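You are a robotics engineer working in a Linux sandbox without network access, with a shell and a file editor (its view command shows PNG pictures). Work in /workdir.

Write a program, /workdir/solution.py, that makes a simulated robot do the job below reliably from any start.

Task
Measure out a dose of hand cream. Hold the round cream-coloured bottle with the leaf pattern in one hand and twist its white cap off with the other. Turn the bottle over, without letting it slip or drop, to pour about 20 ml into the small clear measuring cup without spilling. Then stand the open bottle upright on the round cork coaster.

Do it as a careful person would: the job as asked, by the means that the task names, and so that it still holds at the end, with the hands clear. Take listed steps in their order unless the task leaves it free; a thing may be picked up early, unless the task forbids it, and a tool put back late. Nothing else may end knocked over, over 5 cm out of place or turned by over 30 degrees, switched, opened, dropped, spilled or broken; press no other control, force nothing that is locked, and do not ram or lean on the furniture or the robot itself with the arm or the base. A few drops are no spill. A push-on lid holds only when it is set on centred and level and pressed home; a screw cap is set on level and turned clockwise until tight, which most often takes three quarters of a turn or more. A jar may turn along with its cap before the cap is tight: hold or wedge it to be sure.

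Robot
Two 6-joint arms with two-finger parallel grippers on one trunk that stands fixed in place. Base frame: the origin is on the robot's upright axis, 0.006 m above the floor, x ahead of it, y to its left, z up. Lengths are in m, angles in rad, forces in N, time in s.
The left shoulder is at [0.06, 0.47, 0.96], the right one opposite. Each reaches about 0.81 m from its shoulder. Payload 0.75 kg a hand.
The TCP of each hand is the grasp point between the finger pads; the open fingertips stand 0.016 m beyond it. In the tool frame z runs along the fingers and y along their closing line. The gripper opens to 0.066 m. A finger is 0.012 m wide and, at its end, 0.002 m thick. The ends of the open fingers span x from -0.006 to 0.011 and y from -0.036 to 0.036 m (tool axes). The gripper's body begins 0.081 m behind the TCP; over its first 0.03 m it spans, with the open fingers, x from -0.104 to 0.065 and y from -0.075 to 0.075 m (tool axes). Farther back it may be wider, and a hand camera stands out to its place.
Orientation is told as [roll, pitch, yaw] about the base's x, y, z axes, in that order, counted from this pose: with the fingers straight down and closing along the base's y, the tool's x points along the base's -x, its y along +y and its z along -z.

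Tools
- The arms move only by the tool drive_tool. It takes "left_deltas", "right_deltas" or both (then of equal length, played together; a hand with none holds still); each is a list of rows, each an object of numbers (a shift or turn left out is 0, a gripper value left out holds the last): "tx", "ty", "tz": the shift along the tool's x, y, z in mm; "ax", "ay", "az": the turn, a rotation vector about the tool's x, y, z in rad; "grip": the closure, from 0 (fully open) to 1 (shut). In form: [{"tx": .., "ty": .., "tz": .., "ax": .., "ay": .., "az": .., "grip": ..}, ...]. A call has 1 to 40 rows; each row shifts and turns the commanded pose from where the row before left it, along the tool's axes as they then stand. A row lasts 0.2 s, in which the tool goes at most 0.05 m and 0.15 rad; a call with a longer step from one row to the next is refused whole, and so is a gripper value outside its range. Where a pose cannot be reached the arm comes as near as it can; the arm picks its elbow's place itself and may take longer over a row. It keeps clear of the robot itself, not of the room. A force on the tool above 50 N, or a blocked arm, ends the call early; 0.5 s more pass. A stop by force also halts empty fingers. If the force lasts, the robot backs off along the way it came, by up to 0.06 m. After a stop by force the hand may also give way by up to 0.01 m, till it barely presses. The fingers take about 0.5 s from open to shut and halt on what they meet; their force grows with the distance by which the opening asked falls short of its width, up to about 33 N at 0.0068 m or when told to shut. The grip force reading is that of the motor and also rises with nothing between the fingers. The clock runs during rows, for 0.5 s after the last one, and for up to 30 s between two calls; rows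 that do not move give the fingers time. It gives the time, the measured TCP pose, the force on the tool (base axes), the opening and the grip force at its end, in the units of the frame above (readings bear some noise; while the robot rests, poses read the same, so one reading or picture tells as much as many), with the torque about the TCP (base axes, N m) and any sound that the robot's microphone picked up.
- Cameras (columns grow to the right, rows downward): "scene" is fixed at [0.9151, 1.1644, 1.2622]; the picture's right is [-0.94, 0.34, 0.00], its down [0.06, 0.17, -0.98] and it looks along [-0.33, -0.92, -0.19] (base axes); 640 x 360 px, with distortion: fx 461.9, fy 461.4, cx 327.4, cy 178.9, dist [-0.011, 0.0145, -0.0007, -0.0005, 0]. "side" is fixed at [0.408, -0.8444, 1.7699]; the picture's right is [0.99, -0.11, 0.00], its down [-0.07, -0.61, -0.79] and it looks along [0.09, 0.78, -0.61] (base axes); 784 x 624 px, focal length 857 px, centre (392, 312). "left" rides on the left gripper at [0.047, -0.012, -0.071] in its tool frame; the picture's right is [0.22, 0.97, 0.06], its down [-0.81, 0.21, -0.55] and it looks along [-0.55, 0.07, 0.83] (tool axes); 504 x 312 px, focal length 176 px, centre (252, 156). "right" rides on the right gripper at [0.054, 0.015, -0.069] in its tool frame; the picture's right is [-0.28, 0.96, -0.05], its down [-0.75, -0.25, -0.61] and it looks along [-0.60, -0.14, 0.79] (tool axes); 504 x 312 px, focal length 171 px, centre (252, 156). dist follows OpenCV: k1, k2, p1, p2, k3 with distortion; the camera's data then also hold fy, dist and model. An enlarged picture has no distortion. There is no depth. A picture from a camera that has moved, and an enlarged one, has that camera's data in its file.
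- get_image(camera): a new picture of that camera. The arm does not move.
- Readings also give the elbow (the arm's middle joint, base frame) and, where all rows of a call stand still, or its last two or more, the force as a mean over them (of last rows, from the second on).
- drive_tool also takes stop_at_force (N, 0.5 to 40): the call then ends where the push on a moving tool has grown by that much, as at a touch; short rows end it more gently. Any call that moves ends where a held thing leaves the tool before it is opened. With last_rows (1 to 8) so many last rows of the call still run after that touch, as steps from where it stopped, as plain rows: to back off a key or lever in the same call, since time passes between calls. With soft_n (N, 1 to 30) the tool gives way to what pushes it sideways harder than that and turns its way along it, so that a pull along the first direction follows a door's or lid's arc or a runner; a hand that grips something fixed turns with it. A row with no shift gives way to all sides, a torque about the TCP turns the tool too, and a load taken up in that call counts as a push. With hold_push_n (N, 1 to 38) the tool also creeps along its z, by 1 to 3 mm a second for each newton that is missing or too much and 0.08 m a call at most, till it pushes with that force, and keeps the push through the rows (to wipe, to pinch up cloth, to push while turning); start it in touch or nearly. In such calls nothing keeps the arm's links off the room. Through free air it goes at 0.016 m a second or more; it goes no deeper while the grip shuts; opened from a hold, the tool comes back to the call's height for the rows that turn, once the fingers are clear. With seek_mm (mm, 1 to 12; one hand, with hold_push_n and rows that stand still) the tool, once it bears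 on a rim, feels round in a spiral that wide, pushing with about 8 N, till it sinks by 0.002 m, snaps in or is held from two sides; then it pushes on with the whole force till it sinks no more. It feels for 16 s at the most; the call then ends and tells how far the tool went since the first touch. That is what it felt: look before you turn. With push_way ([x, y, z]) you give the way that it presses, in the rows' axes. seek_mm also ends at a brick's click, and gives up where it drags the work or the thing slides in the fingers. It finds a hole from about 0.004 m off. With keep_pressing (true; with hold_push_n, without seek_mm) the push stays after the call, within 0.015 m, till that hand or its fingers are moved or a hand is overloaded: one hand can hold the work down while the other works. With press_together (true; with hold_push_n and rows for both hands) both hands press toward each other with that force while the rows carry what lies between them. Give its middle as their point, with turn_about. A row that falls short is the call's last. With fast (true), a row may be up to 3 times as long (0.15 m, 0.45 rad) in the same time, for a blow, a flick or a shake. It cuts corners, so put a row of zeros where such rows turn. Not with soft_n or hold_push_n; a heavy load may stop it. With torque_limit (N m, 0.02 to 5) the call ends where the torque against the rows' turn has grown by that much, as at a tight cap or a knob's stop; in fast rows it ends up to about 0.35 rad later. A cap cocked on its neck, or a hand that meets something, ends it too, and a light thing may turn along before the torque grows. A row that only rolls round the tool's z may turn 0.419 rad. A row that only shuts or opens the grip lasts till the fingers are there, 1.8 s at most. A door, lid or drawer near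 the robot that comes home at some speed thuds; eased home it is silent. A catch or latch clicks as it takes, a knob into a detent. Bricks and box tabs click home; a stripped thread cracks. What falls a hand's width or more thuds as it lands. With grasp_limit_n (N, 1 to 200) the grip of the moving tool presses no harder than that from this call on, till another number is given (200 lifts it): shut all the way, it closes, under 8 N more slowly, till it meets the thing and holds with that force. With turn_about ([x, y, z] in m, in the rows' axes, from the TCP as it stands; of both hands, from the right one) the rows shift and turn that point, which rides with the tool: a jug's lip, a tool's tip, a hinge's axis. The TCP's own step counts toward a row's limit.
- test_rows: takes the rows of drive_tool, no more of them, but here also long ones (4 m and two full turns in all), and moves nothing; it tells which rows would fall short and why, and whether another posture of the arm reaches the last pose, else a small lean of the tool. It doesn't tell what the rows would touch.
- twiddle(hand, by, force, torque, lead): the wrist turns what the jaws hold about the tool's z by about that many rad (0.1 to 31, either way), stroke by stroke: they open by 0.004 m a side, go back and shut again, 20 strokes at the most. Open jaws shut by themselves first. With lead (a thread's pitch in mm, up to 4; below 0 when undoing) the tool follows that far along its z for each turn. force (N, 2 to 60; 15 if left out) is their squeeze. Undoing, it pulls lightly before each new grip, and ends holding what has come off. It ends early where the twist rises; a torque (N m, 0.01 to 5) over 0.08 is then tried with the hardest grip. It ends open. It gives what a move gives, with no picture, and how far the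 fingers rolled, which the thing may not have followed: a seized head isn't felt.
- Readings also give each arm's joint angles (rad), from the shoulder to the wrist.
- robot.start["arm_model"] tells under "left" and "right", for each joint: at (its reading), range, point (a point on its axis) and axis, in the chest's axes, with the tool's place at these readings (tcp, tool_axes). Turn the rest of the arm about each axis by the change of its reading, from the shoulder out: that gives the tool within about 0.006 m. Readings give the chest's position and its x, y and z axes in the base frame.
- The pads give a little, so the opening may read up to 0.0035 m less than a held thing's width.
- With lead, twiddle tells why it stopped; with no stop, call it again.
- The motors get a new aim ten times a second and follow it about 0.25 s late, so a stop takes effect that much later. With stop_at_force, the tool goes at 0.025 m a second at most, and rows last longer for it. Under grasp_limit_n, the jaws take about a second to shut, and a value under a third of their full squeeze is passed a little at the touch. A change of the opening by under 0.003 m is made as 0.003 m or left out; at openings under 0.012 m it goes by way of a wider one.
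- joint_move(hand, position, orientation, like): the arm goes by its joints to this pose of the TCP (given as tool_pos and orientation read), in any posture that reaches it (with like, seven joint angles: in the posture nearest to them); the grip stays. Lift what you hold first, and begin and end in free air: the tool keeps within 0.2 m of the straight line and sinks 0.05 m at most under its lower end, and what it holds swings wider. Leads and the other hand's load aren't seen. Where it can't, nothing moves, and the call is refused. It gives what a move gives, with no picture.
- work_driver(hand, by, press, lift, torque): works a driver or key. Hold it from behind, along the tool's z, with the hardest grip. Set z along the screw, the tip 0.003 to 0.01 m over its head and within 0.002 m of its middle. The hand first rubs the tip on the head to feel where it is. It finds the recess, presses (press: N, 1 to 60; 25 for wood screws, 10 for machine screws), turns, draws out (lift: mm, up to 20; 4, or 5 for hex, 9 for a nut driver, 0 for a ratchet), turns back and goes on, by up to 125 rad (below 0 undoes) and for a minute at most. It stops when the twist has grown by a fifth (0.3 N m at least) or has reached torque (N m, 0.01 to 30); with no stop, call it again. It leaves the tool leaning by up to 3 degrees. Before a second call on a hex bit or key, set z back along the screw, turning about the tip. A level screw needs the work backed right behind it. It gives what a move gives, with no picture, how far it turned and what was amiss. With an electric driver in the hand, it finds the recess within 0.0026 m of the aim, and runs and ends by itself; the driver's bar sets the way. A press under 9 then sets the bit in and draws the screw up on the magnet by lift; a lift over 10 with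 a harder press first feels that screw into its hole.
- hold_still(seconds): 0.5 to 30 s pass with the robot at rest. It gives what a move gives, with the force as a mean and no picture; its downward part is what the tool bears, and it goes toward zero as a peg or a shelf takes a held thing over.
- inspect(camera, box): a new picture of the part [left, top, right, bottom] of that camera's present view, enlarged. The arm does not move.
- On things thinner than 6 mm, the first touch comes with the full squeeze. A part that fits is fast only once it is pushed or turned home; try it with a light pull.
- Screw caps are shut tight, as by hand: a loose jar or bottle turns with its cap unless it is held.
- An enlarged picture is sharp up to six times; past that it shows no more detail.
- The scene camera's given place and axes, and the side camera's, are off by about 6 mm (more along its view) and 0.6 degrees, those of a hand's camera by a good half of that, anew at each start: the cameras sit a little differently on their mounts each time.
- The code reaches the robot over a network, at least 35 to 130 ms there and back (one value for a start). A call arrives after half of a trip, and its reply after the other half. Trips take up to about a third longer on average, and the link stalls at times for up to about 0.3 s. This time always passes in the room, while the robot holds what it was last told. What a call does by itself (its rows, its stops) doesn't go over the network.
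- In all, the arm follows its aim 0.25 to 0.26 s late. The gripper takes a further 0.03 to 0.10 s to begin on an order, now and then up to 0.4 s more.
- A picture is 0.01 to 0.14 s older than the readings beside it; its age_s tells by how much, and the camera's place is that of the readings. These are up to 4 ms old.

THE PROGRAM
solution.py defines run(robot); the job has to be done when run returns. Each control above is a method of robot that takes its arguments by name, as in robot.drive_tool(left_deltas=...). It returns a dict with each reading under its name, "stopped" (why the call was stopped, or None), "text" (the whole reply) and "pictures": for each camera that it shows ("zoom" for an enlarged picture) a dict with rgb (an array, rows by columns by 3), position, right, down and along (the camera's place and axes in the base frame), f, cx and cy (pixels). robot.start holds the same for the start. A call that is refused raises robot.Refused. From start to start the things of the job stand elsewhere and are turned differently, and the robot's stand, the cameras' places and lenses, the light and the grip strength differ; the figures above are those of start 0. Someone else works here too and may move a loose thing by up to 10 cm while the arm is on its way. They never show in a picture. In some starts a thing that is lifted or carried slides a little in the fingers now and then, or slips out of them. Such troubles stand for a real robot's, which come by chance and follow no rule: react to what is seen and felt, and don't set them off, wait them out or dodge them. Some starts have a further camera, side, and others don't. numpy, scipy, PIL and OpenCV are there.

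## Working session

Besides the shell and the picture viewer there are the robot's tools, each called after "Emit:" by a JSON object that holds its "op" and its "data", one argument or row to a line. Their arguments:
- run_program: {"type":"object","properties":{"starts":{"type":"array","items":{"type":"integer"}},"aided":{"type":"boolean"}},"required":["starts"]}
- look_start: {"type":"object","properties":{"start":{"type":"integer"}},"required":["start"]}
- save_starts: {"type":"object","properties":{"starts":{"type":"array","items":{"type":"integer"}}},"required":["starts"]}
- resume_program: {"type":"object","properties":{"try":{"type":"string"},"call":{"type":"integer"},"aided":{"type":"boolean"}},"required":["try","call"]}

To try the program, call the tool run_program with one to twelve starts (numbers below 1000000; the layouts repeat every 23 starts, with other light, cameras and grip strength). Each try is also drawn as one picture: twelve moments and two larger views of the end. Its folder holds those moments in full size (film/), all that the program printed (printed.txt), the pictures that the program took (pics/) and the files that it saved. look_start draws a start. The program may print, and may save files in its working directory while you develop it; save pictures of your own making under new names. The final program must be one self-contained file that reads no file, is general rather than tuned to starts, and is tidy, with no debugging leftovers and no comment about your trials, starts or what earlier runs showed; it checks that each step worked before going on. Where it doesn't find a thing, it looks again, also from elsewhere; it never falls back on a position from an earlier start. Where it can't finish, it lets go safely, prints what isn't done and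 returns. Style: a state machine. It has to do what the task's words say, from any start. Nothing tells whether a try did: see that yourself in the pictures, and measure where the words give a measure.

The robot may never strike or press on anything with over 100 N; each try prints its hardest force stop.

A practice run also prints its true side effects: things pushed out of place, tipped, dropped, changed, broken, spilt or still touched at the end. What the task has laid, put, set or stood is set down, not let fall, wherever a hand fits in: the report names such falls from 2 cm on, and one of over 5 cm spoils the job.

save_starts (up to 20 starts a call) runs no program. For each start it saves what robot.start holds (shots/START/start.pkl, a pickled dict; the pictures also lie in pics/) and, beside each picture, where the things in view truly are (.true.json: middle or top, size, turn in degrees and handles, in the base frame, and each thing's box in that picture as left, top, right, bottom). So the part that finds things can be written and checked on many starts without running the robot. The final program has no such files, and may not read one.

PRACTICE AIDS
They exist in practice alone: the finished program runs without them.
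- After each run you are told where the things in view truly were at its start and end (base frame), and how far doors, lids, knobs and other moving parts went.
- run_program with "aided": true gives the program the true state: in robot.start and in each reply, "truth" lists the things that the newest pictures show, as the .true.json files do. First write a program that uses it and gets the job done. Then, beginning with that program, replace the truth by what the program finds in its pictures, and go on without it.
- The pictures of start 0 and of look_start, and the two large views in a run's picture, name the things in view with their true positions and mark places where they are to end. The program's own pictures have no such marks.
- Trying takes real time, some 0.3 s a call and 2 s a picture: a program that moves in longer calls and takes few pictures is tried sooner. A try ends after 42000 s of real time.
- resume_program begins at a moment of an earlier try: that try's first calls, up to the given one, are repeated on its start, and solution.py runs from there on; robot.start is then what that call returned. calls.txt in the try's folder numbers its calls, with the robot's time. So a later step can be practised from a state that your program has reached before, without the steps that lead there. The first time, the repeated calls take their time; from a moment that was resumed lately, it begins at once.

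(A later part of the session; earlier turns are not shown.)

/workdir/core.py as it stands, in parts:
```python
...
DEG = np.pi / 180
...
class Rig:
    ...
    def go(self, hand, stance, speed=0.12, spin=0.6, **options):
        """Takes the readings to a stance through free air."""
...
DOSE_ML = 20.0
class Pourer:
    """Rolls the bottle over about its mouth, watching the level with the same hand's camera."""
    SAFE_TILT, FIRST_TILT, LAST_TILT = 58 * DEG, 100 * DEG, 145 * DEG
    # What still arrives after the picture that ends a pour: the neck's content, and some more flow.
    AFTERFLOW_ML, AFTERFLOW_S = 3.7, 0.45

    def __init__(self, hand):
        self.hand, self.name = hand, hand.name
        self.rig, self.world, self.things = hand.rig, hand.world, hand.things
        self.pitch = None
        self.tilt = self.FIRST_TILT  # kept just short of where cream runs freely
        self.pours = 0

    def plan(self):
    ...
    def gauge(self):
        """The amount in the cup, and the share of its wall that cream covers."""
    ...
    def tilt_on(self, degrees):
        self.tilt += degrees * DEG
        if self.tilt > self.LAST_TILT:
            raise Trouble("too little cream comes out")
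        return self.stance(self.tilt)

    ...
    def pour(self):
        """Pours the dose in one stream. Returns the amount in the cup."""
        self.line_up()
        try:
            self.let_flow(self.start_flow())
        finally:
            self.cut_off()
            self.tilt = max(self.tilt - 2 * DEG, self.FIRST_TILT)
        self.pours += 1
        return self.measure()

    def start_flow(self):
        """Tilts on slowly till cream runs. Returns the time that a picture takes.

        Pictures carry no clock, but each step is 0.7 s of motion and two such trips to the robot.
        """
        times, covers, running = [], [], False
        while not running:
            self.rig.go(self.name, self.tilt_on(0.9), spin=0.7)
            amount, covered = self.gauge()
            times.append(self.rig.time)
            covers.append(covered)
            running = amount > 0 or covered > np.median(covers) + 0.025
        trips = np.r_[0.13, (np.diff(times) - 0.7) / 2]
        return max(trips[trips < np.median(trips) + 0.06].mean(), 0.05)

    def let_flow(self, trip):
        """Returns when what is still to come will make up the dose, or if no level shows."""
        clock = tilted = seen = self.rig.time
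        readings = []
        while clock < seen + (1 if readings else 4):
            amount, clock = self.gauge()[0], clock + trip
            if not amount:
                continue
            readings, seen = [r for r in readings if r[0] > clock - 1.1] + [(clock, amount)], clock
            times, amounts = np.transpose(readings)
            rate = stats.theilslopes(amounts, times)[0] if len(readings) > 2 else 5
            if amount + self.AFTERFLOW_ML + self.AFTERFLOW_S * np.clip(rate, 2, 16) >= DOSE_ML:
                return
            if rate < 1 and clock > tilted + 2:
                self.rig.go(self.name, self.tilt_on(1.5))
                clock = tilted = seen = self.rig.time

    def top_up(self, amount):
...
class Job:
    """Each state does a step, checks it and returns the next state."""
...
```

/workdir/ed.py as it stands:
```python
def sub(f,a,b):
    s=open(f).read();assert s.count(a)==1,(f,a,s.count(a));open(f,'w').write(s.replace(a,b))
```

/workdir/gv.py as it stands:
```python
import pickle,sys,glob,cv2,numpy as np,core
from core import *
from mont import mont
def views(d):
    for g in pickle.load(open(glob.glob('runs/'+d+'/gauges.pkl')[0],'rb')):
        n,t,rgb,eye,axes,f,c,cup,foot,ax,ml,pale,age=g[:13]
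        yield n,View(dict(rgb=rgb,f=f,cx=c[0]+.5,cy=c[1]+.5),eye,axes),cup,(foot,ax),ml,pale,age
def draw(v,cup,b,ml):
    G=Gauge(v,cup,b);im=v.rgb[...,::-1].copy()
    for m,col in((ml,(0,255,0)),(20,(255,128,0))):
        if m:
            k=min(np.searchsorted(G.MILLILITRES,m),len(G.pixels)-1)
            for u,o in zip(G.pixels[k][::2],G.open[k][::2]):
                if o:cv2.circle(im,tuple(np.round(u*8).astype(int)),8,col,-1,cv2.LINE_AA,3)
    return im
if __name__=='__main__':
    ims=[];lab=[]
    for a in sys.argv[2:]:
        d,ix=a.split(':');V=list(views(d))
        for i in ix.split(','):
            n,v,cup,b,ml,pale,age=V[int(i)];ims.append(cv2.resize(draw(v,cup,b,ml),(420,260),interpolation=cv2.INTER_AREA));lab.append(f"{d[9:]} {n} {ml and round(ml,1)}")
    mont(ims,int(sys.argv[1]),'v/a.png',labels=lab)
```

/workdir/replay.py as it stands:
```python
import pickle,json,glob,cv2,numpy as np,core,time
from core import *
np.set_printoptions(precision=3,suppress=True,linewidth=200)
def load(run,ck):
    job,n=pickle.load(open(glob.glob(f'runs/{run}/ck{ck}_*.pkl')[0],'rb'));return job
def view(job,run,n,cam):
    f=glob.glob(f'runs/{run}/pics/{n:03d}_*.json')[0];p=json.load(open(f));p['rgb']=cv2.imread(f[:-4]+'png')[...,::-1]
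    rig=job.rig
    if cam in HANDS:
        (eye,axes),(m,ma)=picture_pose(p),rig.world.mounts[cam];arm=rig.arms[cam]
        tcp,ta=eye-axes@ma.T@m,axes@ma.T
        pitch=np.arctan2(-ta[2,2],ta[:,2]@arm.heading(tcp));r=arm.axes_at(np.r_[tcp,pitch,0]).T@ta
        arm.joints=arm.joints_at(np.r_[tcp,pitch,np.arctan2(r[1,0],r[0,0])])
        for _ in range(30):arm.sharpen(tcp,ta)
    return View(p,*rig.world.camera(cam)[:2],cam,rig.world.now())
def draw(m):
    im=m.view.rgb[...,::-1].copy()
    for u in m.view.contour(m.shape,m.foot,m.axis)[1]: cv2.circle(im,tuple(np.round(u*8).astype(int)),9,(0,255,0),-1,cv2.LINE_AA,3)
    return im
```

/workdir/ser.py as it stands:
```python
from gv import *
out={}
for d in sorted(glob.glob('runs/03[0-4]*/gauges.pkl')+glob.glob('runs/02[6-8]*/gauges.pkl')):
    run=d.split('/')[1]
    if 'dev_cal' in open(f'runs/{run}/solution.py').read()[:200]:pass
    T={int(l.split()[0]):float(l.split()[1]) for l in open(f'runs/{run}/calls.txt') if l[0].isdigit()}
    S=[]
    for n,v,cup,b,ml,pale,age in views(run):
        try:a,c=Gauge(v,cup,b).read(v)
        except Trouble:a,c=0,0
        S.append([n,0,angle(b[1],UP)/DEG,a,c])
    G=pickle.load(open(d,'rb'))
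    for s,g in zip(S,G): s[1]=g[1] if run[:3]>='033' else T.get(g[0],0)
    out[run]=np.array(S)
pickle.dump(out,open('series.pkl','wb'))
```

Emit:
{"op": "run_program", "data": {
  "starts": [50321,123457,777001,4242,98765,310007,865432,20011,654321,7919,432109,999983]
}}

```text
start 50321: the program ran to its end; ended at 208 s after 193 calls; force stops 0; side effects: none; picture: runs/036_start50321/film.png
truly, at the start (base frame, m): hand cream bottle middle [0.672, -0.086, 0.971], turned -173.0 degrees; measuring cup middle [0.592, -0.113, 0.915], turned -158.0 degrees; cork coaster middle [0.518, 0.101, 0.889], turned 41.0 degrees; rechargeable lantern middle [0.542, 0.562, 1.002], turned -117.0 degrees; lantern switch middle [0.498, 0.584, 0.922], turned to -7.0 degrees (shut -7.0, open 7.0); lid middle [0.672, -0.086, 1.05], turned -173.0 degrees; lantern dock middle [0.649, 0.444, 0.897], turned -91.0 degrees
truly, at the end (base frame, m): hand cream bottle middle [0.517, 0.106, 0.976], turned -154.0 degrees; measuring cup middle [0.592, -0.113, 0.915], turned -158.0 degrees; cork coaster middle [0.519, 0.103, 0.889], turned 41.0 degrees; lid middle [0.441, 0.182, 0.895], turned 28.0 degrees
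truly, parts that move: lantern switch turns from -7 (shut) to 7 (open) degrees: -7 at the start, -7 to -7 on the way, -7 at the end; second sideboard drawer slides from 0 (shut) to 288 (open) mm: 0 at the start, 0 to 0 on the way, 0 at the end; third sideboard drawer slides from 0 (shut) to 288 (open) mm: 0 at the start, 0 to 0 on the way, 0 at the end; first sideboard drawer slides from 0 (shut) to 288 (open) mm: 0 at the start, 0 to 0 on the way, 0 at the end
The cup holds 26.0 ml.

start 123457: the program ran to its end; ended at 168 s after 162 calls; force stops 0; side effects: none; picture: runs/036_start123457/film.png
truly, at the start (base frame, m): hand cream bottle middle [0.623, -0.408, 0.963], turned 111.0 degrees; measuring cup middle [0.711, -0.358, 0.906], turned -1.0 degrees; cork coaster middle [0.581, -0.192, 0.881], turned 109.0 degrees; rechargeable lantern middle [0.449, 0.304, 0.994], turned -37.0 degrees; lantern switch middle [0.42, 0.264, 0.914], turned to -7.0 degrees (shut -7.0, open 7.0); lid middle [0.623, -0.408, 1.042], turned 111.0 degrees
truly, at the end (base frame, m): hand cream bottle middle [0.581, -0.19, 0.967], turned 134.0 degrees; measuring cup middle [0.711, -0.358, 0.906], turned -1.0 degrees; cork coaster middle [0.581, -0.192, 0.881], turned 110.0 degrees; rechargeable lantern middle [0.449, 0.304, 0.994], turned -37.0 degrees; lantern switch middle [0.42, 0.264, 0.914], turned to -7.0 degrees (shut -7.0, open 7.0); lid middle [0.422, 0.099, 0.887], turned -31.0 degrees
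truly, parts that move: lantern switch turns from -7 (shut) to 7 (open) degrees: -7 at the start, -7 to -7 on the way, -7 at the end; third sideboard drawer slides from 0 (shut) to 288 (open) mm: 0 at the start, 0 to 0 on the way, 0 at the end; second sideboard drawer slides from 0 (shut) to 288 (open) mm: 0 at the start, 0 to 0 on the way, 0 at the end; first sideboard drawer slides from 0 (shut) to 288 (open) mm: 0 at the start, 0 to 0 on the way, 0 at the end
The cup holds 18.6 ml.

start 777001: the program ran to its end; ended at 175 s after 184 calls; force stops 0; side effects: none; picture: runs/036_start777001/film.png
truly, at the start (base frame, m): hand cream bottle middle [0.48, -0.175, 0.955], turned -162.0 degrees; measuring cup middle [0.649, -0.356, 0.899], turned -24.0 degrees; cork coaster middle [0.604, 0.063, 0.873], turned -104.0 degrees; lid middle [0.48, -0.175, 1.034], turned -162.0 degrees; lantern switch middle [0.554, 0.567, 0.906], turned to -7.0 degrees (shut -7.0, open 7.0); rechargeable lantern middle [0.601, 0.552, 0.986], turned -108.0 degrees
truly, at the end (base frame, m): hand cream bottle middle [0.606, 0.06, 0.96], turned -152.0 degrees; measuring cup middle [0.649, -0.356, 0.899], turned -24.0 degrees; cork coaster middle [0.605, 0.064, 0.873], turned -104.0 degrees; lid middle [0.466, 0.156, 0.879], turned 40.0 degrees
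truly, parts that move: lantern switch turns from -7 (shut) to 7 (open) degrees: -7 at the start, -7 to -7 on the way, -7 at the end; third sideboard drawer slides from 0 (shut) to 288 (open) mm: 0 at the start, 0 to 0 on the way, 0 at the end; second sideboard drawer slides from 0 (shut) to 288 (open) mm: 0 at the start, 0 to 0 on the way, 0 at the end; first sideboard drawer slides from 0 (shut) to 288 (open) mm: 0 at the start, 0 to 0 on the way, 0 at the end; radio volume knob turns from 0 (shut) to 270 (open) degrees: 0 at the start, 0 to 0 on the way, 0 at the end; radio tuning knob turns from 0 (shut) to 270 (open) degrees: 0 at the start, 0 to 0 on the way, 0 at the end
The cup holds 20.3 ml.

start 4242: the program ran to its end; ended at 171 s after 181 calls; force stops 0; side effects: none; picture: runs/036_start4242/film.png
truly, at the start (base frame, m): hand cream bottle middle [0.613, -0.099, 0.955], turned 132.0 degrees; measuring cup middle [0.58, -0.368, 0.898], turned -69.0 degrees; cork coaster middle [0.521, 0.116, 0.873], turned 141.0 degrees; lid middle [0.613, -0.099, 1.034], turned 132.0 degrees
truly, at the end (base frame, m): hand cream bottle middle [0.521, 0.117, 0.959], turned 151.0 degrees; measuring cup middle [0.58, -0.368, 0.898], turned -69.0 degrees; cork coaster middle [0.521, 0.116, 0.873], turned 141.0 degrees; lid middle [0.462, 0.218, 0.879], turned -27.0 degrees
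truly, parts that move: second sideboard drawer slides from 0 (shut) to 288 (open) mm: 0 at the start, 0 to 0 on the way, 0 at the end; third sideboard drawer slides from 0 (shut) to 288 (open) mm: 0 at the start, 0 to 0 on the way, 0 at the end; first sideboard drawer slides from 0 (shut) to 288 (open) mm: 0 at the start, 0 to 0 on the way, 0 at the end; radio volume knob turns from 0 (shut) to 270 (open) degrees: 0 at the start, 0 to 0 on the way, 0 at the end; radio tuning knob turns from 0 (shut) to 270 (open) degrees: 0 at the start, 0 to 0 on the way, 0 at the end
The cup holds 19.7 ml.

start 98765: the program ran to its end; ended at 196 s after 207 calls; force stops 0; side effects: none; picture: runs/036_start98765/film.png
truly, at the start (base frame, m): hand cream bottle middle [0.527, 0.127, 0.97], turned 58.0 degrees; measuring cup middle [0.628, -0.15, 0.913], turned -161.0 degrees; cork coaster middle [0.742, 0.139, 0.888], turned -1.0 degrees; lid middle [0.527, 0.127, 1.049], turned 58.0 degrees
truly, at the end (base frame, m): hand cream bottle middle [0.743, 0.139, 0.974], turned 66.0 degrees; measuring cup middle [0.628, -0.15, 0.913], turned -161.0 degrees; cork coaster middle [0.744, 0.138, 0.888], turned -1.0 degrees; lid middle [0.438, 0.165, 0.894], turned -121.0 degrees
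truly, parts that move: second sideboard drawer slides from 0 (shut) to 288 (open) mm: 0 at the start, 0 to 0 on the way, 0 at the end; first sideboard drawer slides from 0 (shut) to 288 (open) mm: 0 at the start, 0 to 0 on the way, 0 at the end; third sideboard drawer slides from 0 (shut) to 288 (open) mm: 0 at the start, 0 to 0 on the way, 0 at the end
The cup holds 21.1 ml.

start 310007: the program ran to its end; ended at 211 s after 215 calls; force stops 0; side effects: none; picture: runs/036_start310007/film.png
truly, at the start (base frame, m): hand cream bottle middle [0.631, -0.008, 0.966], turned -112.0 degrees; measuring cup middle [0.567, -0.21, 0.909], turned -36.0 degrees; cork coaster middle [0.718, 0.139, 0.884], turned 89.0 degrees; lid middle [0.631, -0.008, 1.045], turned -112.0 degrees
truly, at the end (base frame, m): hand cream bottle middle [0.721, 0.137, 0.97], turned -93.0 degrees; measuring cup middle [0.567, -0.21, 0.909], turned -36.0 degrees; cork coaster middle [0.72, 0.138, 0.884], turned 89.0 degrees; lid middle [0.439, 0.165, 0.89], turned 81.0 degrees
truly, parts that move: second sideboard drawer slides from 0 (shut) to 288 (open) mm: 0 at the start, 0 to 0 on the way, 0 at the end; third sideboard drawer slides from 0 (shut) to 288 (open) mm: 0 at the start, 0 to 0 on the way, 0 at the end; lantern switch turns from -7 (shut) to 7 (open) degrees: -7 at the start, -7 to -7 on the way, -7 at the end; first sideboard drawer slides from 0 (shut) to 288 (open) mm: 0 at the start, 0 to 0 on the way, 0 at the end; radio volume knob turns from 0 (shut) to 270 (open) degrees: 0 at the start, 0 to 0 on the way, 0 at the end
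The cup holds 18.2 ml.

start 865432: the program ran to its end; ended at 199 s after 202 calls; force stops 0; side effects: none; picture: runs/036_start865432/film.png
truly, at the start (base frame, m): hand cream bottle middle [0.636, -0.08, 0.972], turned -66.0 degrees; measuring cup middle [0.501, -0.127, 0.916], turned 151.0 degrees; cork coaster middle [0.701, 0.085, 0.891], turned -8.0 degrees; lid middle [0.636, -0.08, 1.052], turned -66.0 degrees
truly, at the end (base frame, m): hand cream bottle middle [0.7, 0.082, 0.977], turned -42.0 degrees; measuring cup middle [0.501, -0.127, 0.916], turned 151.0 degrees; cork coaster middle [0.702, 0.084, 0.891], turned -8.0 degrees; lid middle [0.423, -0.322, 0.896], turned 72.0 degrees
truly, parts that move: second sideboard drawer slides from 0 (shut) to 288 (open) mm: 0 at the start, 0 to 0 on the way, 0 at the end; third sideboard drawer slides from 0 (shut) to 288 (open) mm: 0 at the start, 0 to 0 on the way, 0 at the end; first sideboard drawer slides from 0 (shut) to 288 (open) mm: 0 at the start, 0 to 0 on the way, 0 at the end
The cup holds 19.8 ml.

start 20011: the program ran to its end; ended at 193 s after 200 calls; force stops 0; side effects: none; picture: runs/036_start20011/film.png
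truly, at the start (base frame, m): hand cream bottle middle [0.473, -0.033, 0.962], turned -23.0 degrees; measuring cup middle [0.62, -0.16, 0.906], turned 147.0 degrees; cork coaster middle [0.703, 0.116, 0.88], turned 76.0 degrees; lid middle [0.473, -0.033, 1.041], turned -23.0 degrees
truly, at the end (base frame, m): hand cream bottle middle [0.703, 0.11, 0.967], turned -13.0 degrees; measuring cup middle [0.62, -0.16, 0.906], turned 147.0 degrees; cork coaster middle [0.704, 0.115, 0.88], turned 76.0 degrees; lid middle [0.442, 0.157, 0.886], turned 153.0 degrees; rechargeable lantern middle [0.443, 0.626, 0.993], turned -34.0 degrees; lantern switch middle [0.415, 0.585, 0.913], turned to -7.0 degrees (shut -7.0, open 7.0)
truly, parts that move: second sideboard drawer slides from 0 (shut) to 288 (open) mm: 0 at the start, 0 to 0 on the way, 0 at the end; third sideboard drawer slides from 0 (shut) to 288 (open) mm: 0 at the start, 0 to 0 on the way, 0 at the end; first sideboard drawer slides from 0 (shut) to 288 (open) mm: 0 at the start, 0 to 0 on the way, 0 at the end; lantern switch turns from -7 (shut) to 7 (open) degrees: -7 at the start, -7 to -7 on the way, -7 at the end; radio volume knob turns from 0 (shut) to 270 (open) degrees: 0 at the start, 0 to 0 on the way, 0 at the end
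The cup holds 23.0 ml.

start 654321: the program ran to its end; ended at 197 s after 199 calls; force stops 0; side effects: none; picture: runs/036_start654321/film.png
truly, at the start (base frame, m): hand cream bottle middle [0.602, -0.06, 0.965], turned 95.0 degrees; measuring cup middle [0.485, -0.261, 0.909], turned -2.0 degrees; cork coaster middle [0.704, 0.121, 0.884], turned -83.0 degrees; lid middle [0.602, -0.06, 1.045], turned 95.0 degrees
truly, at the end (base frame, m): hand cream bottle middle [0.704, 0.121, 0.97], turned 121.0 degrees; measuring cup middle [0.485, -0.261, 0.909], turned -2.0 degrees; cork coaster middle [0.704, 0.121, 0.884], turned -83.0 degrees; lid middle [0.481, 0.157, 0.889], turned -69.0 degrees
truly, parts that move: second sideboard drawer slides from 0 (shut) to 288 (open) mm: 0 at the start, 0 to 0 on the way, 0 at the end; third sideboard drawer slides from 0 (shut) to 288 (open) mm: 0 at the start, 0 to 0 on the way, 0 at the end; first sideboard drawer slides from 0 (shut) to 288 (open) mm: 0 at the start, 0 to 0 on the way, 0 at the end; radio volume knob turns from 0 (shut) to 270 (open) degrees: 0 at the start, 0 to 0 on the way, 0 at the end
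The cup holds 21.8 ml.

start 7919: the program ran to its end; ended at 170 s after 178 calls; force stops 0; side effects: none; picture: runs/036_start7919/film.png
truly, at the start (base frame, m): hand cream bottle middle [0.434, -0.044, 0.96], turned 22.0 degrees; measuring cup middle [0.741, -0.198, 0.903], turned 148.0 degrees; cork coaster middle [0.545, 0.021, 0.878], turned 15.0 degrees; lid middle [0.434, -0.044, 1.039], turned 22.0 degrees
truly, at the end (base frame, m): hand cream bottle middle [0.546, 0.023, 0.964], turned 20.0 degrees; measuring cup middle [0.741, -0.198, 0.903], turned 148.0 degrees; cork coaster middle [0.548, 0.021, 0.878], turned 15.0 degrees; lid middle [0.432, 0.16, 0.884], turned -156.0 degrees
truly, parts that move: second sideboard drawer slides from 0 (shut) to 288 (open) mm: 0 at the start, 0 to 0 on the way, 0 at the end; third sideboard drawer slides from 0 (shut) to 288 (open) mm: 0 at the start, 0 to 0 on the way, 0 at the end; lantern switch turns from -7 (shut) to 7 (open) degrees: -7 at the start, -7 to -7 on the way, -7 at the end; first sideboard drawer slides from 0 (shut) to 288 (open) mm: 0 at the start, 0 to 0 on the way, 0 at the end; radio volume knob turns from 0 (shut) to 270 (open) degrees: 0 at the start, 0 to 0 on the way, 0 at the end; radio tuning knob turns from 0 (shut) to 270 (open) degrees: 0 at the start, 0 to 0 on the way, 0 at the end
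The cup holds 19.6 ml.

start 432109: the program ran to its end; ended at 208 s after 205 calls; force stops 0; side effects: none; picture: runs/036_start432109/film.png
truly, at the start (base frame, m): hand cream bottle middle [0.616, 0.055, 0.958], turned -168.0 degrees; measuring cup middle [0.593, -0.271, 0.902], turned 9.0 degrees; cork coaster middle [0.577, 0.204, 0.877], turned 0.0 degrees; lid middle [0.616, 0.055, 1.038], turned -168.0 degrees
truly, at the end (base frame, m): hand cream bottle middle [0.581, 0.204, 0.963], turned -153.0 degrees; measuring cup middle [0.593, -0.271, 0.902], turned 9.0 degrees; cork coaster middle [0.577, 0.204, 0.876], turned 0.0 degrees; lid middle [0.444, 0.159, 0.882], turned 17.0 degrees
truly, parts that move: second sideboard drawer slides from 0 (shut) to 288 (open) mm: 0 at the start, 0 to 0 on the way, 0 at the end; third sideboard drawer slides from 0 (shut) to 288 (open) mm: 0 at the start, 0 to 0 on the way, 0 at the end; first sideboard drawer slides from 0 (shut) to 288 (open) mm: 0 at the start, 0 to 0 on the way, 0 at the end; radio volume knob turns from 0 (shut) to 270 (open) degrees: 0 at the start, 0 to 0 on the way, 0 at the end; radio tuning knob turns from 0 (shut) to 270 (open) degrees: 0 at the start, 0 to 0 on the way, 0 at the end
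The cup holds 20.1 ml.

start 999983: the program ran to its end; ended at 162 s after 191 calls; force stops 0; side effects: none; picture: runs/036_start999983/film.png
truly, at the start (base frame, m): hand cream bottle middle [0.504, 0.0, 0.966], turned -103.0 degrees; measuring cup middle [0.627, -0.029, 0.91], turned 42.0 degrees; cork coaster middle [0.582, 0.266, 0.884], turned 153.0 degrees; lid middle [0.504, 0.0, 1.045], turned -103.0 degrees
truly, at the end (base frame, m): hand cream bottle middle [0.584, 0.265, 0.971], turned -79.0 degrees; measuring cup middle [0.627, -0.029, 0.91], turned 42.0 degrees; cork coaster middle [0.584, 0.266, 0.884], turned 153.0 degrees; lid middle [0.436, -0.168, 0.89], turned 40.0 degrees
truly, parts that move: second sideboard drawer slides from 0 (shut) to 288 (open) mm: 0 at the start, 0 to 0 on the way, 0 at the end; third sideboard drawer slides from 0 (shut) to 288 (open) mm: 0 at the start, 0 to 0 on the way, 0 at the end; lantern switch turns from -7 (shut) to 7 (open) degrees: -7 at the start, -7 to -7 on the way, -7 at the end; first sideboard drawer slides from 0 (shut) to 288 (open) mm: 0 at the start, 0 to 0 on the way, 0 at the end
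The cup holds 20.3 ml.
```

Emit:
{"op": "save_starts", "data": {
  "starts": [50321,20011,123457,654321,310007,7919,4242]
}}

```text
shots/50321: start.pkl, pics/000_scene.true.json, pics/000_right.true.json, pics/000_left.true.json, pics/000_side.true.json
shots/20011: start.pkl, pics/000_scene.true.json, pics/000_right.true.json, pics/000_left.true.json, pics/000_side.true.json
shots/123457: start.pkl, pics/000_scene.true.json, pics/000_right.true.json, pics/000_left.true.json, pics/000_side.true.json
shots/654321: start.pkl, pics/000_scene.true.json, pics/000_right.true.json, pics/000_left.true.json, pics/000_side.true.json
shots/310007: start.pkl, pics/000_scene.true.json, pics/000_right.true.json, pics/000_left.true.json, pics/000_side.true.json
shots/7919: start.pkl, pics/000_scene.true.json, pics/000_right.true.json, pics/000_left.true.json, pics/000_side.true.json
shots/4242: start.pkl, pics/000_scene.true.json, pics/000_right.true.json, pics/000_left.true.json, pics/000_side.true.json
```

```bash
cd /workdir; R="036_start50321 036_start20011 036_start123457 036_start654321 036_start310007 036_start7919 036_start4242"; echo $R | tr ' ' '\n' | OMP_NUM_THREADS=1 OPENBLAS_NUM_THREADS=1 timeout 560 xargs -P 2 -I{} sh -c 'python rg.py {} > runs/{}/rg.txt 2>&1'; sed -i 's/03\[0-4\]/03[0-9]/' ser.py; python ser.py; cat > sv.py <<'E'
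import pickle,sys,numpy as np
D=pickle.load(open('/workdir/series.pkl','rb'))
for a in sys.argv[1:]:
  for run,S in D.items():
    if not run.endswith('start'+a):continue
    k=np.where((S[:,2]>95)&((S[:,3]>0)|(S[:,4]>.025)))[0][0]
    print('##',run[:3],a,*[f"{S[i,1]-S[k,1]:.2f}"+(f"({S[i,2]:.1f}°)" if abs(S[i,2]-S[i-1,2])>.15 or i<=k else '')+(f":{S[i,3]:.1f}" if S[i,3] else f":c{S[i,4]*100:.0f}") for i in range(k-4,len(S))])
E
python sv.py 50321 20011 123457 654321 1030 1029 1012 1014
```

```text
## 036 50321 -4.20(112.8°):c0 -3.20(113.9°):c0 -2.00(114.4°):c0 -0.90(115.4°):c0 0.00(116.4°):7.2 0.20:11.2 0.30:12.3 0.50:14.3 4.10(53.0°):25.9 4.30:26.0
## 036 20011 -3.30(112.0°):c0 -2.50(112.7°):c0 -1.70(114.1°):c0 -0.80(114.9°):c0 0.00(115.6°):c29 0.10:c7 0.20:c27 0.20:c15 0.30:9.0 0.40:9.5 0.40:9.4 0.50:10.6 0.60:11.1 0.70:12.5 0.80:12.8 0.80:13.4 0.90:14.2 4.10(56.8°):23.5 4.20:23.0
## 036 123457 -3.60(106.5°):c0 -2.70(107.1°):c0 -1.80(108.6°):c0 -0.90(109.4°):c0 0.00(110.3°):c7 0.10:c22 0.20:2.5 0.30:c5 0.40:c12 0.50:4.6 0.60:5.5 0.70:6.7 0.80:7.3 1.10:9.9 1.20:9.9 1.50:12.1 4.70(56.8°):18.8 4.90:18.7
## 036 654321 -3.70(111.3°):c0 -2.70(112.0°):c0 -1.80(112.9°):c0 -1.00(113.8°):c0 0.00(114.7°):c11 0.10:c5 0.20:c9 0.30:c4 0.40:c14 0.40:c25 0.50:5.2 0.60:6.1 0.70:7.0 0.80:8.3 0.90:9.3 1.00:10.2 1.10:11.3 1.20:11.8 4.60(60.3°):21.9 4.80:21.8
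## 034 1030 -3.70(118.7°):c0 -2.80(119.9°):c0 -1.90(120.3°):c0 -0.90(120.9°):c0 0.00(122.3°):c28 0.10:c19 0.20:c29 0.30:c25 0.40:c25 0.40:c17 0.50:c23 0.60:c47 0.70:c47 0.80:9.4 0.90:10.1 1.00:11.5 4.40(55.8°):23.7 4.60:23.8
## 034 1029 -3.30(111.8°):c0 -2.50(112.8°):c0 -1.70(114.0°):c0 -0.90(114.7°):c0 0.00(115.9°):c17 0.00:c16 0.10:c17 0.20:c19 0.30:c23 0.40:c35 0.50:c24 0.50:c34 0.60:2.4 0.70:4.8 0.70:5.8 0.80:7.0 0.90:8.3 1.00:9.4 1.10:9.8 4.80(60.1°):21.7 5.00:21.6
## 033 1012 -4.00(111.7°):c0 -3.10(112.4°):c0 -2.20(113.7°):c0 -1.30(114.5°):c0 0.00(115.6°):8.1 0.10:9.5 0.30:11.7 0.40:12.9 3.90(56.0°):22.8 4.10:22.7
## 033 1014 -4.10(110.3°):c0 -3.10(110.9°):c0 -2.10(112.1°):c0 -1.10(113.0°):c0 0.00(114.0°):c10 0.10:c2 0.20:c4 0.40:3.2 0.50:5.8 0.70:6.9 0.80:9.0 0.90:10.3 1.10:11.0 4.90(54.6°):21.7 5.10:21.7
```

```bash
cd /workdir && cat > ser4.py <<'E'
import pickle,numpy as np
from scipy import stats
D=pickle.load(open('/workdir/series.pkl','rb'));P=[]
for run,S in D.items():
    if not len(S):continue
    hi=np.where((S[:,2]>95)&(S[:,3]>0))[0]
    if len(hi)<3:continue
    k=hi[0]
    while k+1<len(S) and S[k+1,2]>95:k+=1
    j=hi[0]
    while S[j,1]-S[j-1,1]<.72:j-=1
    aft=[]
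    for s in S[k+1:]:
        if s[2]>95:break
        if s[3]:aft.append(s[3])
    if not(aft and S[k,3]):continue
    W=S[j:k+1];g=np.diff(W[:,1])
    if g.max()>.72:continue
    trip=g[g<np.median(g)+.15].mean()
    rest=[s[3] for s in S[k+1:] if s[2]<70]
    P.append(dict(run=run[1:3]+'_'+run[9:],t=W[:,1]-W[0,1],a=W[:,3],c=W[:,4],trip=trip,fin=aft[-1],tilt=W[0,2],step=S[j,2]-S[j-1,2],step2=S[j,2]-S[j-2,2],gap=S[j,1]-S[j-1,1],rest=rest))
for p in P:
    m=p['a']>0;t,a=p['t'][m],p['a'][m];w=t>t[-1]-1.3
    p['r'],b=stats.theilslopes(a[w],t[w])[:2];p['b']=np.median(a[w]-p['r']*t[w]);p['t10']=(10-p['b'])/p['r'] if a[w][0]<11 else t[np.argmax(a>10)]
    p['aft']=p['fin']-(p['b']+p['r']*t[-1])
if __name__=='__main__':
  print(len(P))
  print(*[f"{p['run']} r{p['r']:.0f} T{p['t10']:.1f} {p['tilt']:.0f}° +{p['aft']:.1f};" for p in sorted(P,key=lambda p:p['t10'])])
  X={k:np.array([p[k] for p in P]) for k in('r','t10','tilt','step','step2','trip','aft')};X['m']=10/(X['t10']+.6)
  for k in X:print(k,np.corrcoef(X[k],X['r'])[0,1].round(2),np.corrcoef(X[k],X['aft'])[0,1].round(2),end='; ')
  print();print([(p['run'],np.round(p['rest'],1).tolist()) for p in P if len(p['rest'])>3])
  for ks in (['r'],['m'],['r','m'],['r','m','trip'],['r','tilt'],['r','step2']):
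    A=np.c_[np.ones(len(P)),*[X[k] for k in ks]];c=np.linalg.lstsq(A,X['aft'],rcond=None)[0];print(ks,c.round(2),(X['aft']-A@c).std().round(2))
E
python ser4.py 2>/dev/null; grep -l "top_up\|dip" runs/*/printed.txt | head
```

```text
59
36_50321 r12 T0.1 116° +11.4; 33_1012 r12 T0.2 116° +9.9; 31_311 r12 T0.2 116° +9.2; 28_233 r14 T0.3 116° +11.1; 33_1021 r6 T0.3 116° +4.5; 34_1033 r7 T0.4 112° +7.0; 36_20011 r9 T0.4 116° +8.9; 28_302 r9 T0.5 116° +8.1; 32_321 r9 T0.6 118° +6.8; 34_1041 r6 T0.6 117° +7.8; 34_1025 r7 T0.6 116° +6.7; 33_1020 r10 T0.7 116° +8.4; 30_145 r4 T0.7 118° +6.4; 28_300 r7 T0.7 115° +7.9; 26_233 r6 T0.7 111° +6.6; 33_1023 r9 T0.8 115° +7.6; 34_1030 r10 T0.9 122° +12.3; 33_1014 r11 T0.9 114° +9.8; 27_242 r5 T0.9 117° +5.4; 28_7 r8 T1.0 115° +8.2; 36_654321 r10 T1.0 115° +9.5; 28_305 r5 T1.0 114° +5.8; 31_309 r4 T1.0 118° +4.3; 31_312 r3 T1.0 112° +5.7; 33_1013 r6 T1.0 117° +6.8; 27_241 r7 T1.0 117° +7.1; 34_1029 r13 T1.0 116° +10.9; 34_1024 r10 T1.1 116° +6.2; 36_7919 r13 T1.1 116° +6.7; 27_240 r5 T1.1 117° +5.3; 36_123457 r7 T1.2 110° +6.4; 30_308 r5 T1.2 118° +5.7; 26_247 r5 T1.2 110° +5.2; 36_310007 r8 T1.2 115° +3.8; 32_317 r6 T1.3 114° +6.4; 34_1027 r7 T1.4 118° +5.4; 30_310 r4 T1.5 110° +8.4; 31_313 r6 T1.6 116° +10.3; 34_1028 r7 T1.7 116° +4.9; 32_319 r9 T1.7 117° +8.0; 33_1017 r6 T1.7 116° +5.4; 26_245 r3 T1.7 110° +5.4; 26_251 r4 T1.7 114° +5.9; 27_250 r6 T1.7 114° +7.0; 26_234 r6 T1.7 116° +5.5; 28_299 r4 T1.8 114° +5.8; 32_318 r4 T1.9 111° +5.7; 33_1019 r7 T2.0 116° +6.3; 32_316 r7 T2.1 115° +7.9; 26_252 r6 T2.2 116° +7.3; 34_1026 r5 T2.5 109° +7.2; 33_1015 r3 T2.6 111° +5.3; 32_314 r5 T2.7 109° +5.9; 26_7 r2 T2.8 110° +5.3; 28_301 r3 T3.0 109° +7.6; 33_1022 r4 T3.1 110° +4.1; 32_315 r4 T3.2 109° +6.5; 30_307 r2 T3.4 116° +6.1; 34_1031 r3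 T4.6 110° +3.6;
r 1.0 0.69; t10 -0.61 -0.44; tilt 0.46 0.31; step 0.0 0.25; step2 -0.07 0.26; trip -0.1 0.03; aft 0.69 1.0; m 0.64 0.5; 
[('26_252', [18.8, 18.9, 18.2, 19.4, 21.0])]
['r'] [3.9  0.45] 1.39
['m'] [4.75 0.36] 1.66
['r', 'm'] [3.75 0.41 0.07] 1.38
['r', 'm', 'trip'] [3.07 0.42 0.07 5.7 ] 1.37
['r', 'tilt'] [ 4.9   0.46 -0.01] 1.39
['r', 'step2'] [0.07 0.47 2.07] 1.25
```

```bash
cd /workdir && cat > ser5.py <<'E'
from ser4 import *
def sim(a0=3.7,b=.45,first=True,lead=None,half=0,hi=16,nmin=2,shrink=0):
    out=[]
    for p in P:
        R=[];t=p['t'];stop=None
        for i,a in enumerate(p['a']):
            ck=i*p['trip']
            if not a or (i==0 and not first):continue
            R=[r for r in R if r[0]>ck-1.1]+[(ck,a)];T,A=np.transpose(R)
            r=stats.theilslopes(A,T)[0] if len(R)>nmin else 5
            if lead:r=max(r,a/(ck+lead))
            pred=a+a0+(b+half*p['trip'])*np.clip(r,2,hi)
            if pred>=20:stop=i;break
        out.append(p['fin']+20-pred+p['r']*p['trip']/2 if stop is None else p['fin']-p['r']*(t[-1]-t[stop]))
    return np.array(out)
fast=np.array([p['r']>8.5 for p in P])
for k in (dict(first=False),dict(),dict(lead=.6),dict(lead=.6,half=.5),dict(lead=.4,half=.5),dict(lead=.5,half=.5,b=.5,a0=3.4),dict(lead=.5,half=.5,b=.55,a0=3.2,hi=14),dict(lead=.5,half=1,b=.55,a0=3,hi=13),dict(lead=.5,half=1,b=.6,a0=2.8,hi=12)):
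    o=sim(**k);print(k,o.mean().round(1),o.std().round(2),'fast',o[fast].mean().round(1),np.sort(o)[[0,1,2,3,-5,-4,-3,-2,-1]].round(1),'<18:',(o<18).sum())
print([(P[i]['run'],float(o[i].round(1))) for i in np.argsort(o)[[0,1,2,-3,-2,-1]]])
E
python ser5.py 2>/dev/null; python sv.py 313 7919 | cut -c1-420
```

```text
{'first': False} 20.4 1.87 fast 21.3 [16.6 17.3 17.5 18.2 23.5 23.6 23.8 26.  26.2] <18: 3
{} 20.4 1.75 fast 21.0 [16.6 17.3 17.5 18.2 23.5 23.5 23.6 23.8 26.2] <18: 3
{'lead': 0.6} 20.2 1.79 fast 20.9 [16.  16.6 17.3 17.5 23.1 23.5 23.6 23.8 26.2] <18: 4
{'lead': 0.6, 'half': 0.5} 19.7 2.05 fast 19.9 [13.5 15.  15.4 16.6 22.7 23.  23.5 23.8 26.2] <18: 7
{'lead': 0.4, 'half': 0.5} 19.4 2.16 fast 19.4 [13.  13.5 15.  16.6 22.7 23.  23.5 23.8 26.2] <18: 9
{'lead': 0.5, 'half': 0.5, 'b': 0.5, 'a0': 3.4} 19.4 2.13 fast 19.3 [13.5 14.2 15.  16.6 22.7 23.  23.5 23.8 26.2] <18: 11
{'lead': 0.5, 'half': 0.5, 'b': 0.55, 'a0': 3.2, 'hi': 14} 19.3 2.21 fast 19.4 [13.  13.5 15.  16.6 22.7 22.9 23.  23.8 26.2] <18: 13
{'lead': 0.5, 'half': 1, 'b': 0.55, 'a0': 3, 'hi': 13} 19.0 2.22 fast 19.2 [13.  13.5 15.  16.2 22.7 22.9 23.  23.8 26.2] <18: 17
{'lead': 0.5, 'half': 1, 'b': 0.6, 'a0': 2.8, 'hi': 12} 18.9 2.33 fast 19.2 [13.  13.5 15.  15.9 22.7 22.9 23.  23.8 26.2] <18: 19
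[('33_1021', 13.0), ('34_1024', 13.5), ('36_310007', 15.0), ('28_301', 23.0), ('34_1030', 23.8), ('26_7', 26.2)]
## 031 313 -3.50(112.1°):c0 -2.60(112.9°):c0 -1.80(113.7°):c0 -0.90(115.2°):c0 0.00(116.0°):c6 0.00:c8 0.10:c19 0.20:c24 0.30:c6 0.40:c13 0.50:c6 0.50:c17 0.60:c13 0.70:c18 0.80:c27 0.90:c15 1.00:5.0 1.10:c42 1.10:6.8 1.20:6.5 1.30:8.0 1.40:9.2 1.50:9.7 1.60:10.2 1.70:11.6 1.70:11.7 1.80:12.7 1.90:13.0 2.00:13.9 2.10:14.4 2.10:15.1 2.20:15.5 2.30:15.8 2.40:17.0 2.60:17.8 2.70:18.6 2.80:19.0 2.90:c55 3.00:19.8 3.10:19
## 036 7919 -3.70(112.6°):c0 -2.80(113.2°):c0 -1.90(114.9°):c0 -1.00(115.5°):c0 0.00(116.2°):c17 0.10:c11 0.20:c13 0.30:c7 0.40:c24 0.50:c17 0.70:c12 0.80:c14 0.90:c32 1.00:9.2 1.10:9.4 1.20:11.5 1.30:12.9 5.10(60.8°):19.7 5.20:19.6
```

```bash
cd /workdir && cp core.py final_v1.py && python - <<'E'
from ed import sub
f='src/j_pour.py'
sub(f,'self.let_flow(self.start_flow())','self.let_flow(*self.start_flow())')
sub(f,'Tilts on slowly till cream runs. Returns the time that a picture takes.','Tilts on slowly till cream runs. Returns the amount seen then, and the time a picture takes.')
sub(f,'        return max(trips[trips','        return amount, max(trips[trips')
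sub(f,'''    def let_flow(self, trip):
        """Returns when what is still to come will make up the dose, or if no level shows."""
        clock = tilted = seen = self.rig.time
        readings = []
        while clock < seen + (1 if readings else 4):
            amount, clock = self.gauge()[0], clock + trip
            if not amount:
                continue
            readings, seen = [r for r in readings if r[0] > clock - 1.1] + [(clock, amount)], clock
            times, amounts = np.transpose(readings)
            rate = stats.theilslopes(amounts, times)[0] if len(readings) > 2 else 5
            if amount + self.AFTERFLOW_ML + self.AFTERFLOW_S * np.clip(rate, 2, 16) >= DOSE_ML:
                return
            if rate < 1 and clock > tilted + 2:
                self.rig.go(self.name, self.tilt_on(1.5))
                clock = tilted = seen = self.rig.time
''','''    def let_flow(self, amount, trip):
        """Returns when what is still to come will make up the dose, or if no level shows."""
        clock = tilted = seen = self.rig.time
        onset, readings = clock - 0.6, []
        while clock < seen + (1 if readings else 4):
            if amount:
                readings, seen = [r for r in readings if r[0] > clock - 1.1] + [(clock, amount)], clock
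                times, amounts = np.transpose(readings)
                rise = stats.theilslopes(amounts, times)[0] if len(readings) > 2 else self.USUAL_ML_PER_S
                rate = np.clip(max(rise, amount / (clock - onset)), 2, 14)
                if amount + self.AFTERFLOW_ML + (self.AFTERFLOW_S + trip / 2) * rate >= DOSE_ML:
                    return
                if rise < 1 and clock > tilted + 2:
                    self.rig.go(self.name, self.tilt_on(1.5))
                    clock = tilted = seen = self.rig.time
            amount, clock = self.gauge()[0], clock + trip
''')
sub(f,'''    AFTERFLOW_ML, AFTERFLOW_S = 3.7, 0.45
''','''    AFTERFLOW_ML, AFTERFLOW_S = 3.5, 0.48
    USUAL_ML_PER_S = 7.0
''')
E
cat src/[a-k]_*.py > core.py; awk 'length>110' core.py; cat dev_full.py; sed -n 1,80p dbg.py | cut -c1-170
```

```text
import sys; sys.path.insert(0,'/workdir')
import core,dbg
from core import *
dbg.install_job(vars(core))
def run(robot):
    job=Job(robot)
    try: job.run()
    finally: dbg.finish(job);print(' '*3000)
"""development-only hooks: logging, overlays, checkpoints"""
import pickle,os,time,numpy as np,cv2
np.set_printoptions(precision=4,suppress=True,linewidth=220)
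S=dict(n=0,truth={},last=None)
NM={'bottle':'hand cream bottle','cup':'measuring cup','coaster':'cork coaster'}
def install(g,verbose=True):
    Rig,View,World=g['Rig'],g['View'],g['World']
    os.makedirs('dbg',exist_ok=True)
    call=Rig.call
    def call2(self,control,**k):
        t0=time.time();r=call(self,control,**k);S['n']+=1;S['last']=r
        with open('wall.txt','a') as f: print(S['n'],control,self.time,'%.1f'%(time.time()-t0),file=f)
        if r.get('truth'): S['truth']={t['name']:t for t in r['truth']}
        if control in('drive_tool','joint_move','twiddle','hold_still'):
            with open('joints.txt','a') as f:
                for h,a in self.arms.items():
                    if h+'_deltas' in k: print(S['n'],int(h=='right'),int(a.loaded),*a.joints_at(a.aim).round(4),*a.joints.round(4),*a.force,file=f)
        if r['stopped']: print(f"[{S['n']}] STOPPED",control,r['stopped'])
        for l in r['text'].split('\n'):
            if any(w in l for w in('short','sound','heard','microphone')): print(f"[{S['n']}] TEXT",l)
        return r
    Rig.call=call2
    spot=Rig.spot
    def spot2(self,camera,shape,place,*a,**k):
        d=self.world.doubt(camera,place);f=self.world.pose(place)[0]
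        m=spot(self,camera,shape,place,*a,**k)
        if m.view is None: print('   spot',camera,shape.kind,'out of view');return m
        s=self.world.surprise(m,place) if m.evidence is not None else -1
        print(f"   [{S['n']}] spot {camera} {shape.kind} share {m.share:.2f} seen {m.seen:.2f} surprise {s:.1f} doubt {d[0]*1e3:.1f} moved",((m.foot-f)*1e3).round(1))
        overlay(m,f'{m.seen:.2f} s{s:.1f}');return m
    Rig.spot=spot2
def overlay(m,txt=''):
    im=m.view.rgb[...,::-1].copy()
    for u in m.view.contour(m.shape,m.foot,m.axis)[1]:
        if np.abs(u).max()<5000: cv2.circle(im,tuple(np.round(u*8).astype(int)),7,(0,255,0),-1,cv2.LINE_AA,3)
    cv2.putText(im,txt,(4,im.shape[0]-6),0,.6,(0,255,255),2)
    cv2.imwrite(f"dbg/{S['n']:03d}_{m.view.camera}_{m.shape.kind}.jpg",im)
def show(rig,h,tag=''):
    a=rig.arms[h];e=a.stance()-a.aim
    print(f"[{S['n']}] {tag} t={rig.time} {h} aim",a.aim[:3],np.degrees(a.aim[3:]).round(1),'lag',(e[:3]*1e3).round(1),np.degrees(e[3:]).round(1),'F',a.force,'T',S['last'
def truth(rig,h=None):
    for n in('hand cream bottle','lid'):
        t=S['truth'].get(n)
        if t:
            e=''
            if h: p,R,_=rig.world.tool(h);e=(R.T@(np.array(t['centre'])-p)*1e3).round(1)
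            if not h or np.abs(e).max()<100:print('      ',n[-6:],*[f'{k}={v}' for k,v in t.items() if k not in('size','box','name')],'in tool',e)
def checkpoint(obj,rig,name):
    r=rig.robot;rig.robot=None;pickle.dump((obj,S['n']),open(name+'.pkl','wb'));rig.robot=r;print('CHECKPOINT',name,'call',S['n'])
def restore(path):
    obj,S['n']=pickle.load(open(path,'rb'));return obj

def thing_errors(job):
    out=[]
    for k,p in job.things.places.items():
        t=S['truth'].get(NM.get(k,'lid'))
        if t:
            f,a,_=job.rig.world.pose(p);c=f+a*{'bottle':.0838,'cup':.0273,'coaster':.0024,'cap':.008}[k]
            out.append(f"{k} {c.round(3)} true-est {((np.array(t['centre'])-c)*1e3).round(0)} tilt {t.get('tilt',0)}/{np.degrees(np.arccos(min(1,a[2]))):.0f}")
    return ' | '.join(out)
def install_job(g):
    install(g);Job,Rig,Things,Pourer=g['Job'],g['Rig'],g['Things'],g['Pourer'];T0=time.time()
    def wrap(name):
        fn=getattr(Job,name)
        def w(self):
            print(f"=== {name} call {S['n']} t={self.rig.time} wall {time.time()-T0:.0f}",thing_errors(self),flush=True);S['job']=self
            if name!='start':r=self.rig.robot;self.rig.robot=None;pickle.dump((self,S['n']),open(f"ck{S['n']}_{name}.pkl",'wb'));self.rig.robot=r
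            return fn(self)
        w.__name__=name;setattr(Job,name,w)
    for n in 'start survey pick_up hand_over uncap park_cap pour stand check recover give_up'.split():wrap(n)
    settle=Rig.settle
    def settle2(self,hand,*a,**k):
        n=S['n'];m=settle(self,hand,*a,**k);print(f"   [{S['n']}] settle {hand} {S['n']-n} moves miss",(m*1e3).round(1));return m
    Rig.settle=settle2
    grip=Rig.grip
    def grip2(self,hand,c,**k):
        truth(self,hand);w=grip(self,hand,c,**k);print(f"   [{S['n']}] grip {hand} {c} -> {w}");truth(self,hand);return w
    Rig.grip=grip2
    zoom=Rig.zoom
    def zoom2(self,*a):
```

```bash
cd /workdir && cat > dev_top.py <<'E'
import sys; sys.path.insert(0,'/workdir')
import core
from core import *
Pourer.AFTERFLOW_ML+=4
_m=Pourer.measure
def measure(self):
    a=_m(self);print(f'{self.tilt/DEG:.1f}:{a:.1f}',end=' ');return a
Pourer.measure=measure
def run(robot):
    Job(robot).run()
E
cp dev_top.py solution.py; python fake.py 0 2>&1 | grep "TROU\|UNRE\|Error" | head -5
```

```text
(no output)
```

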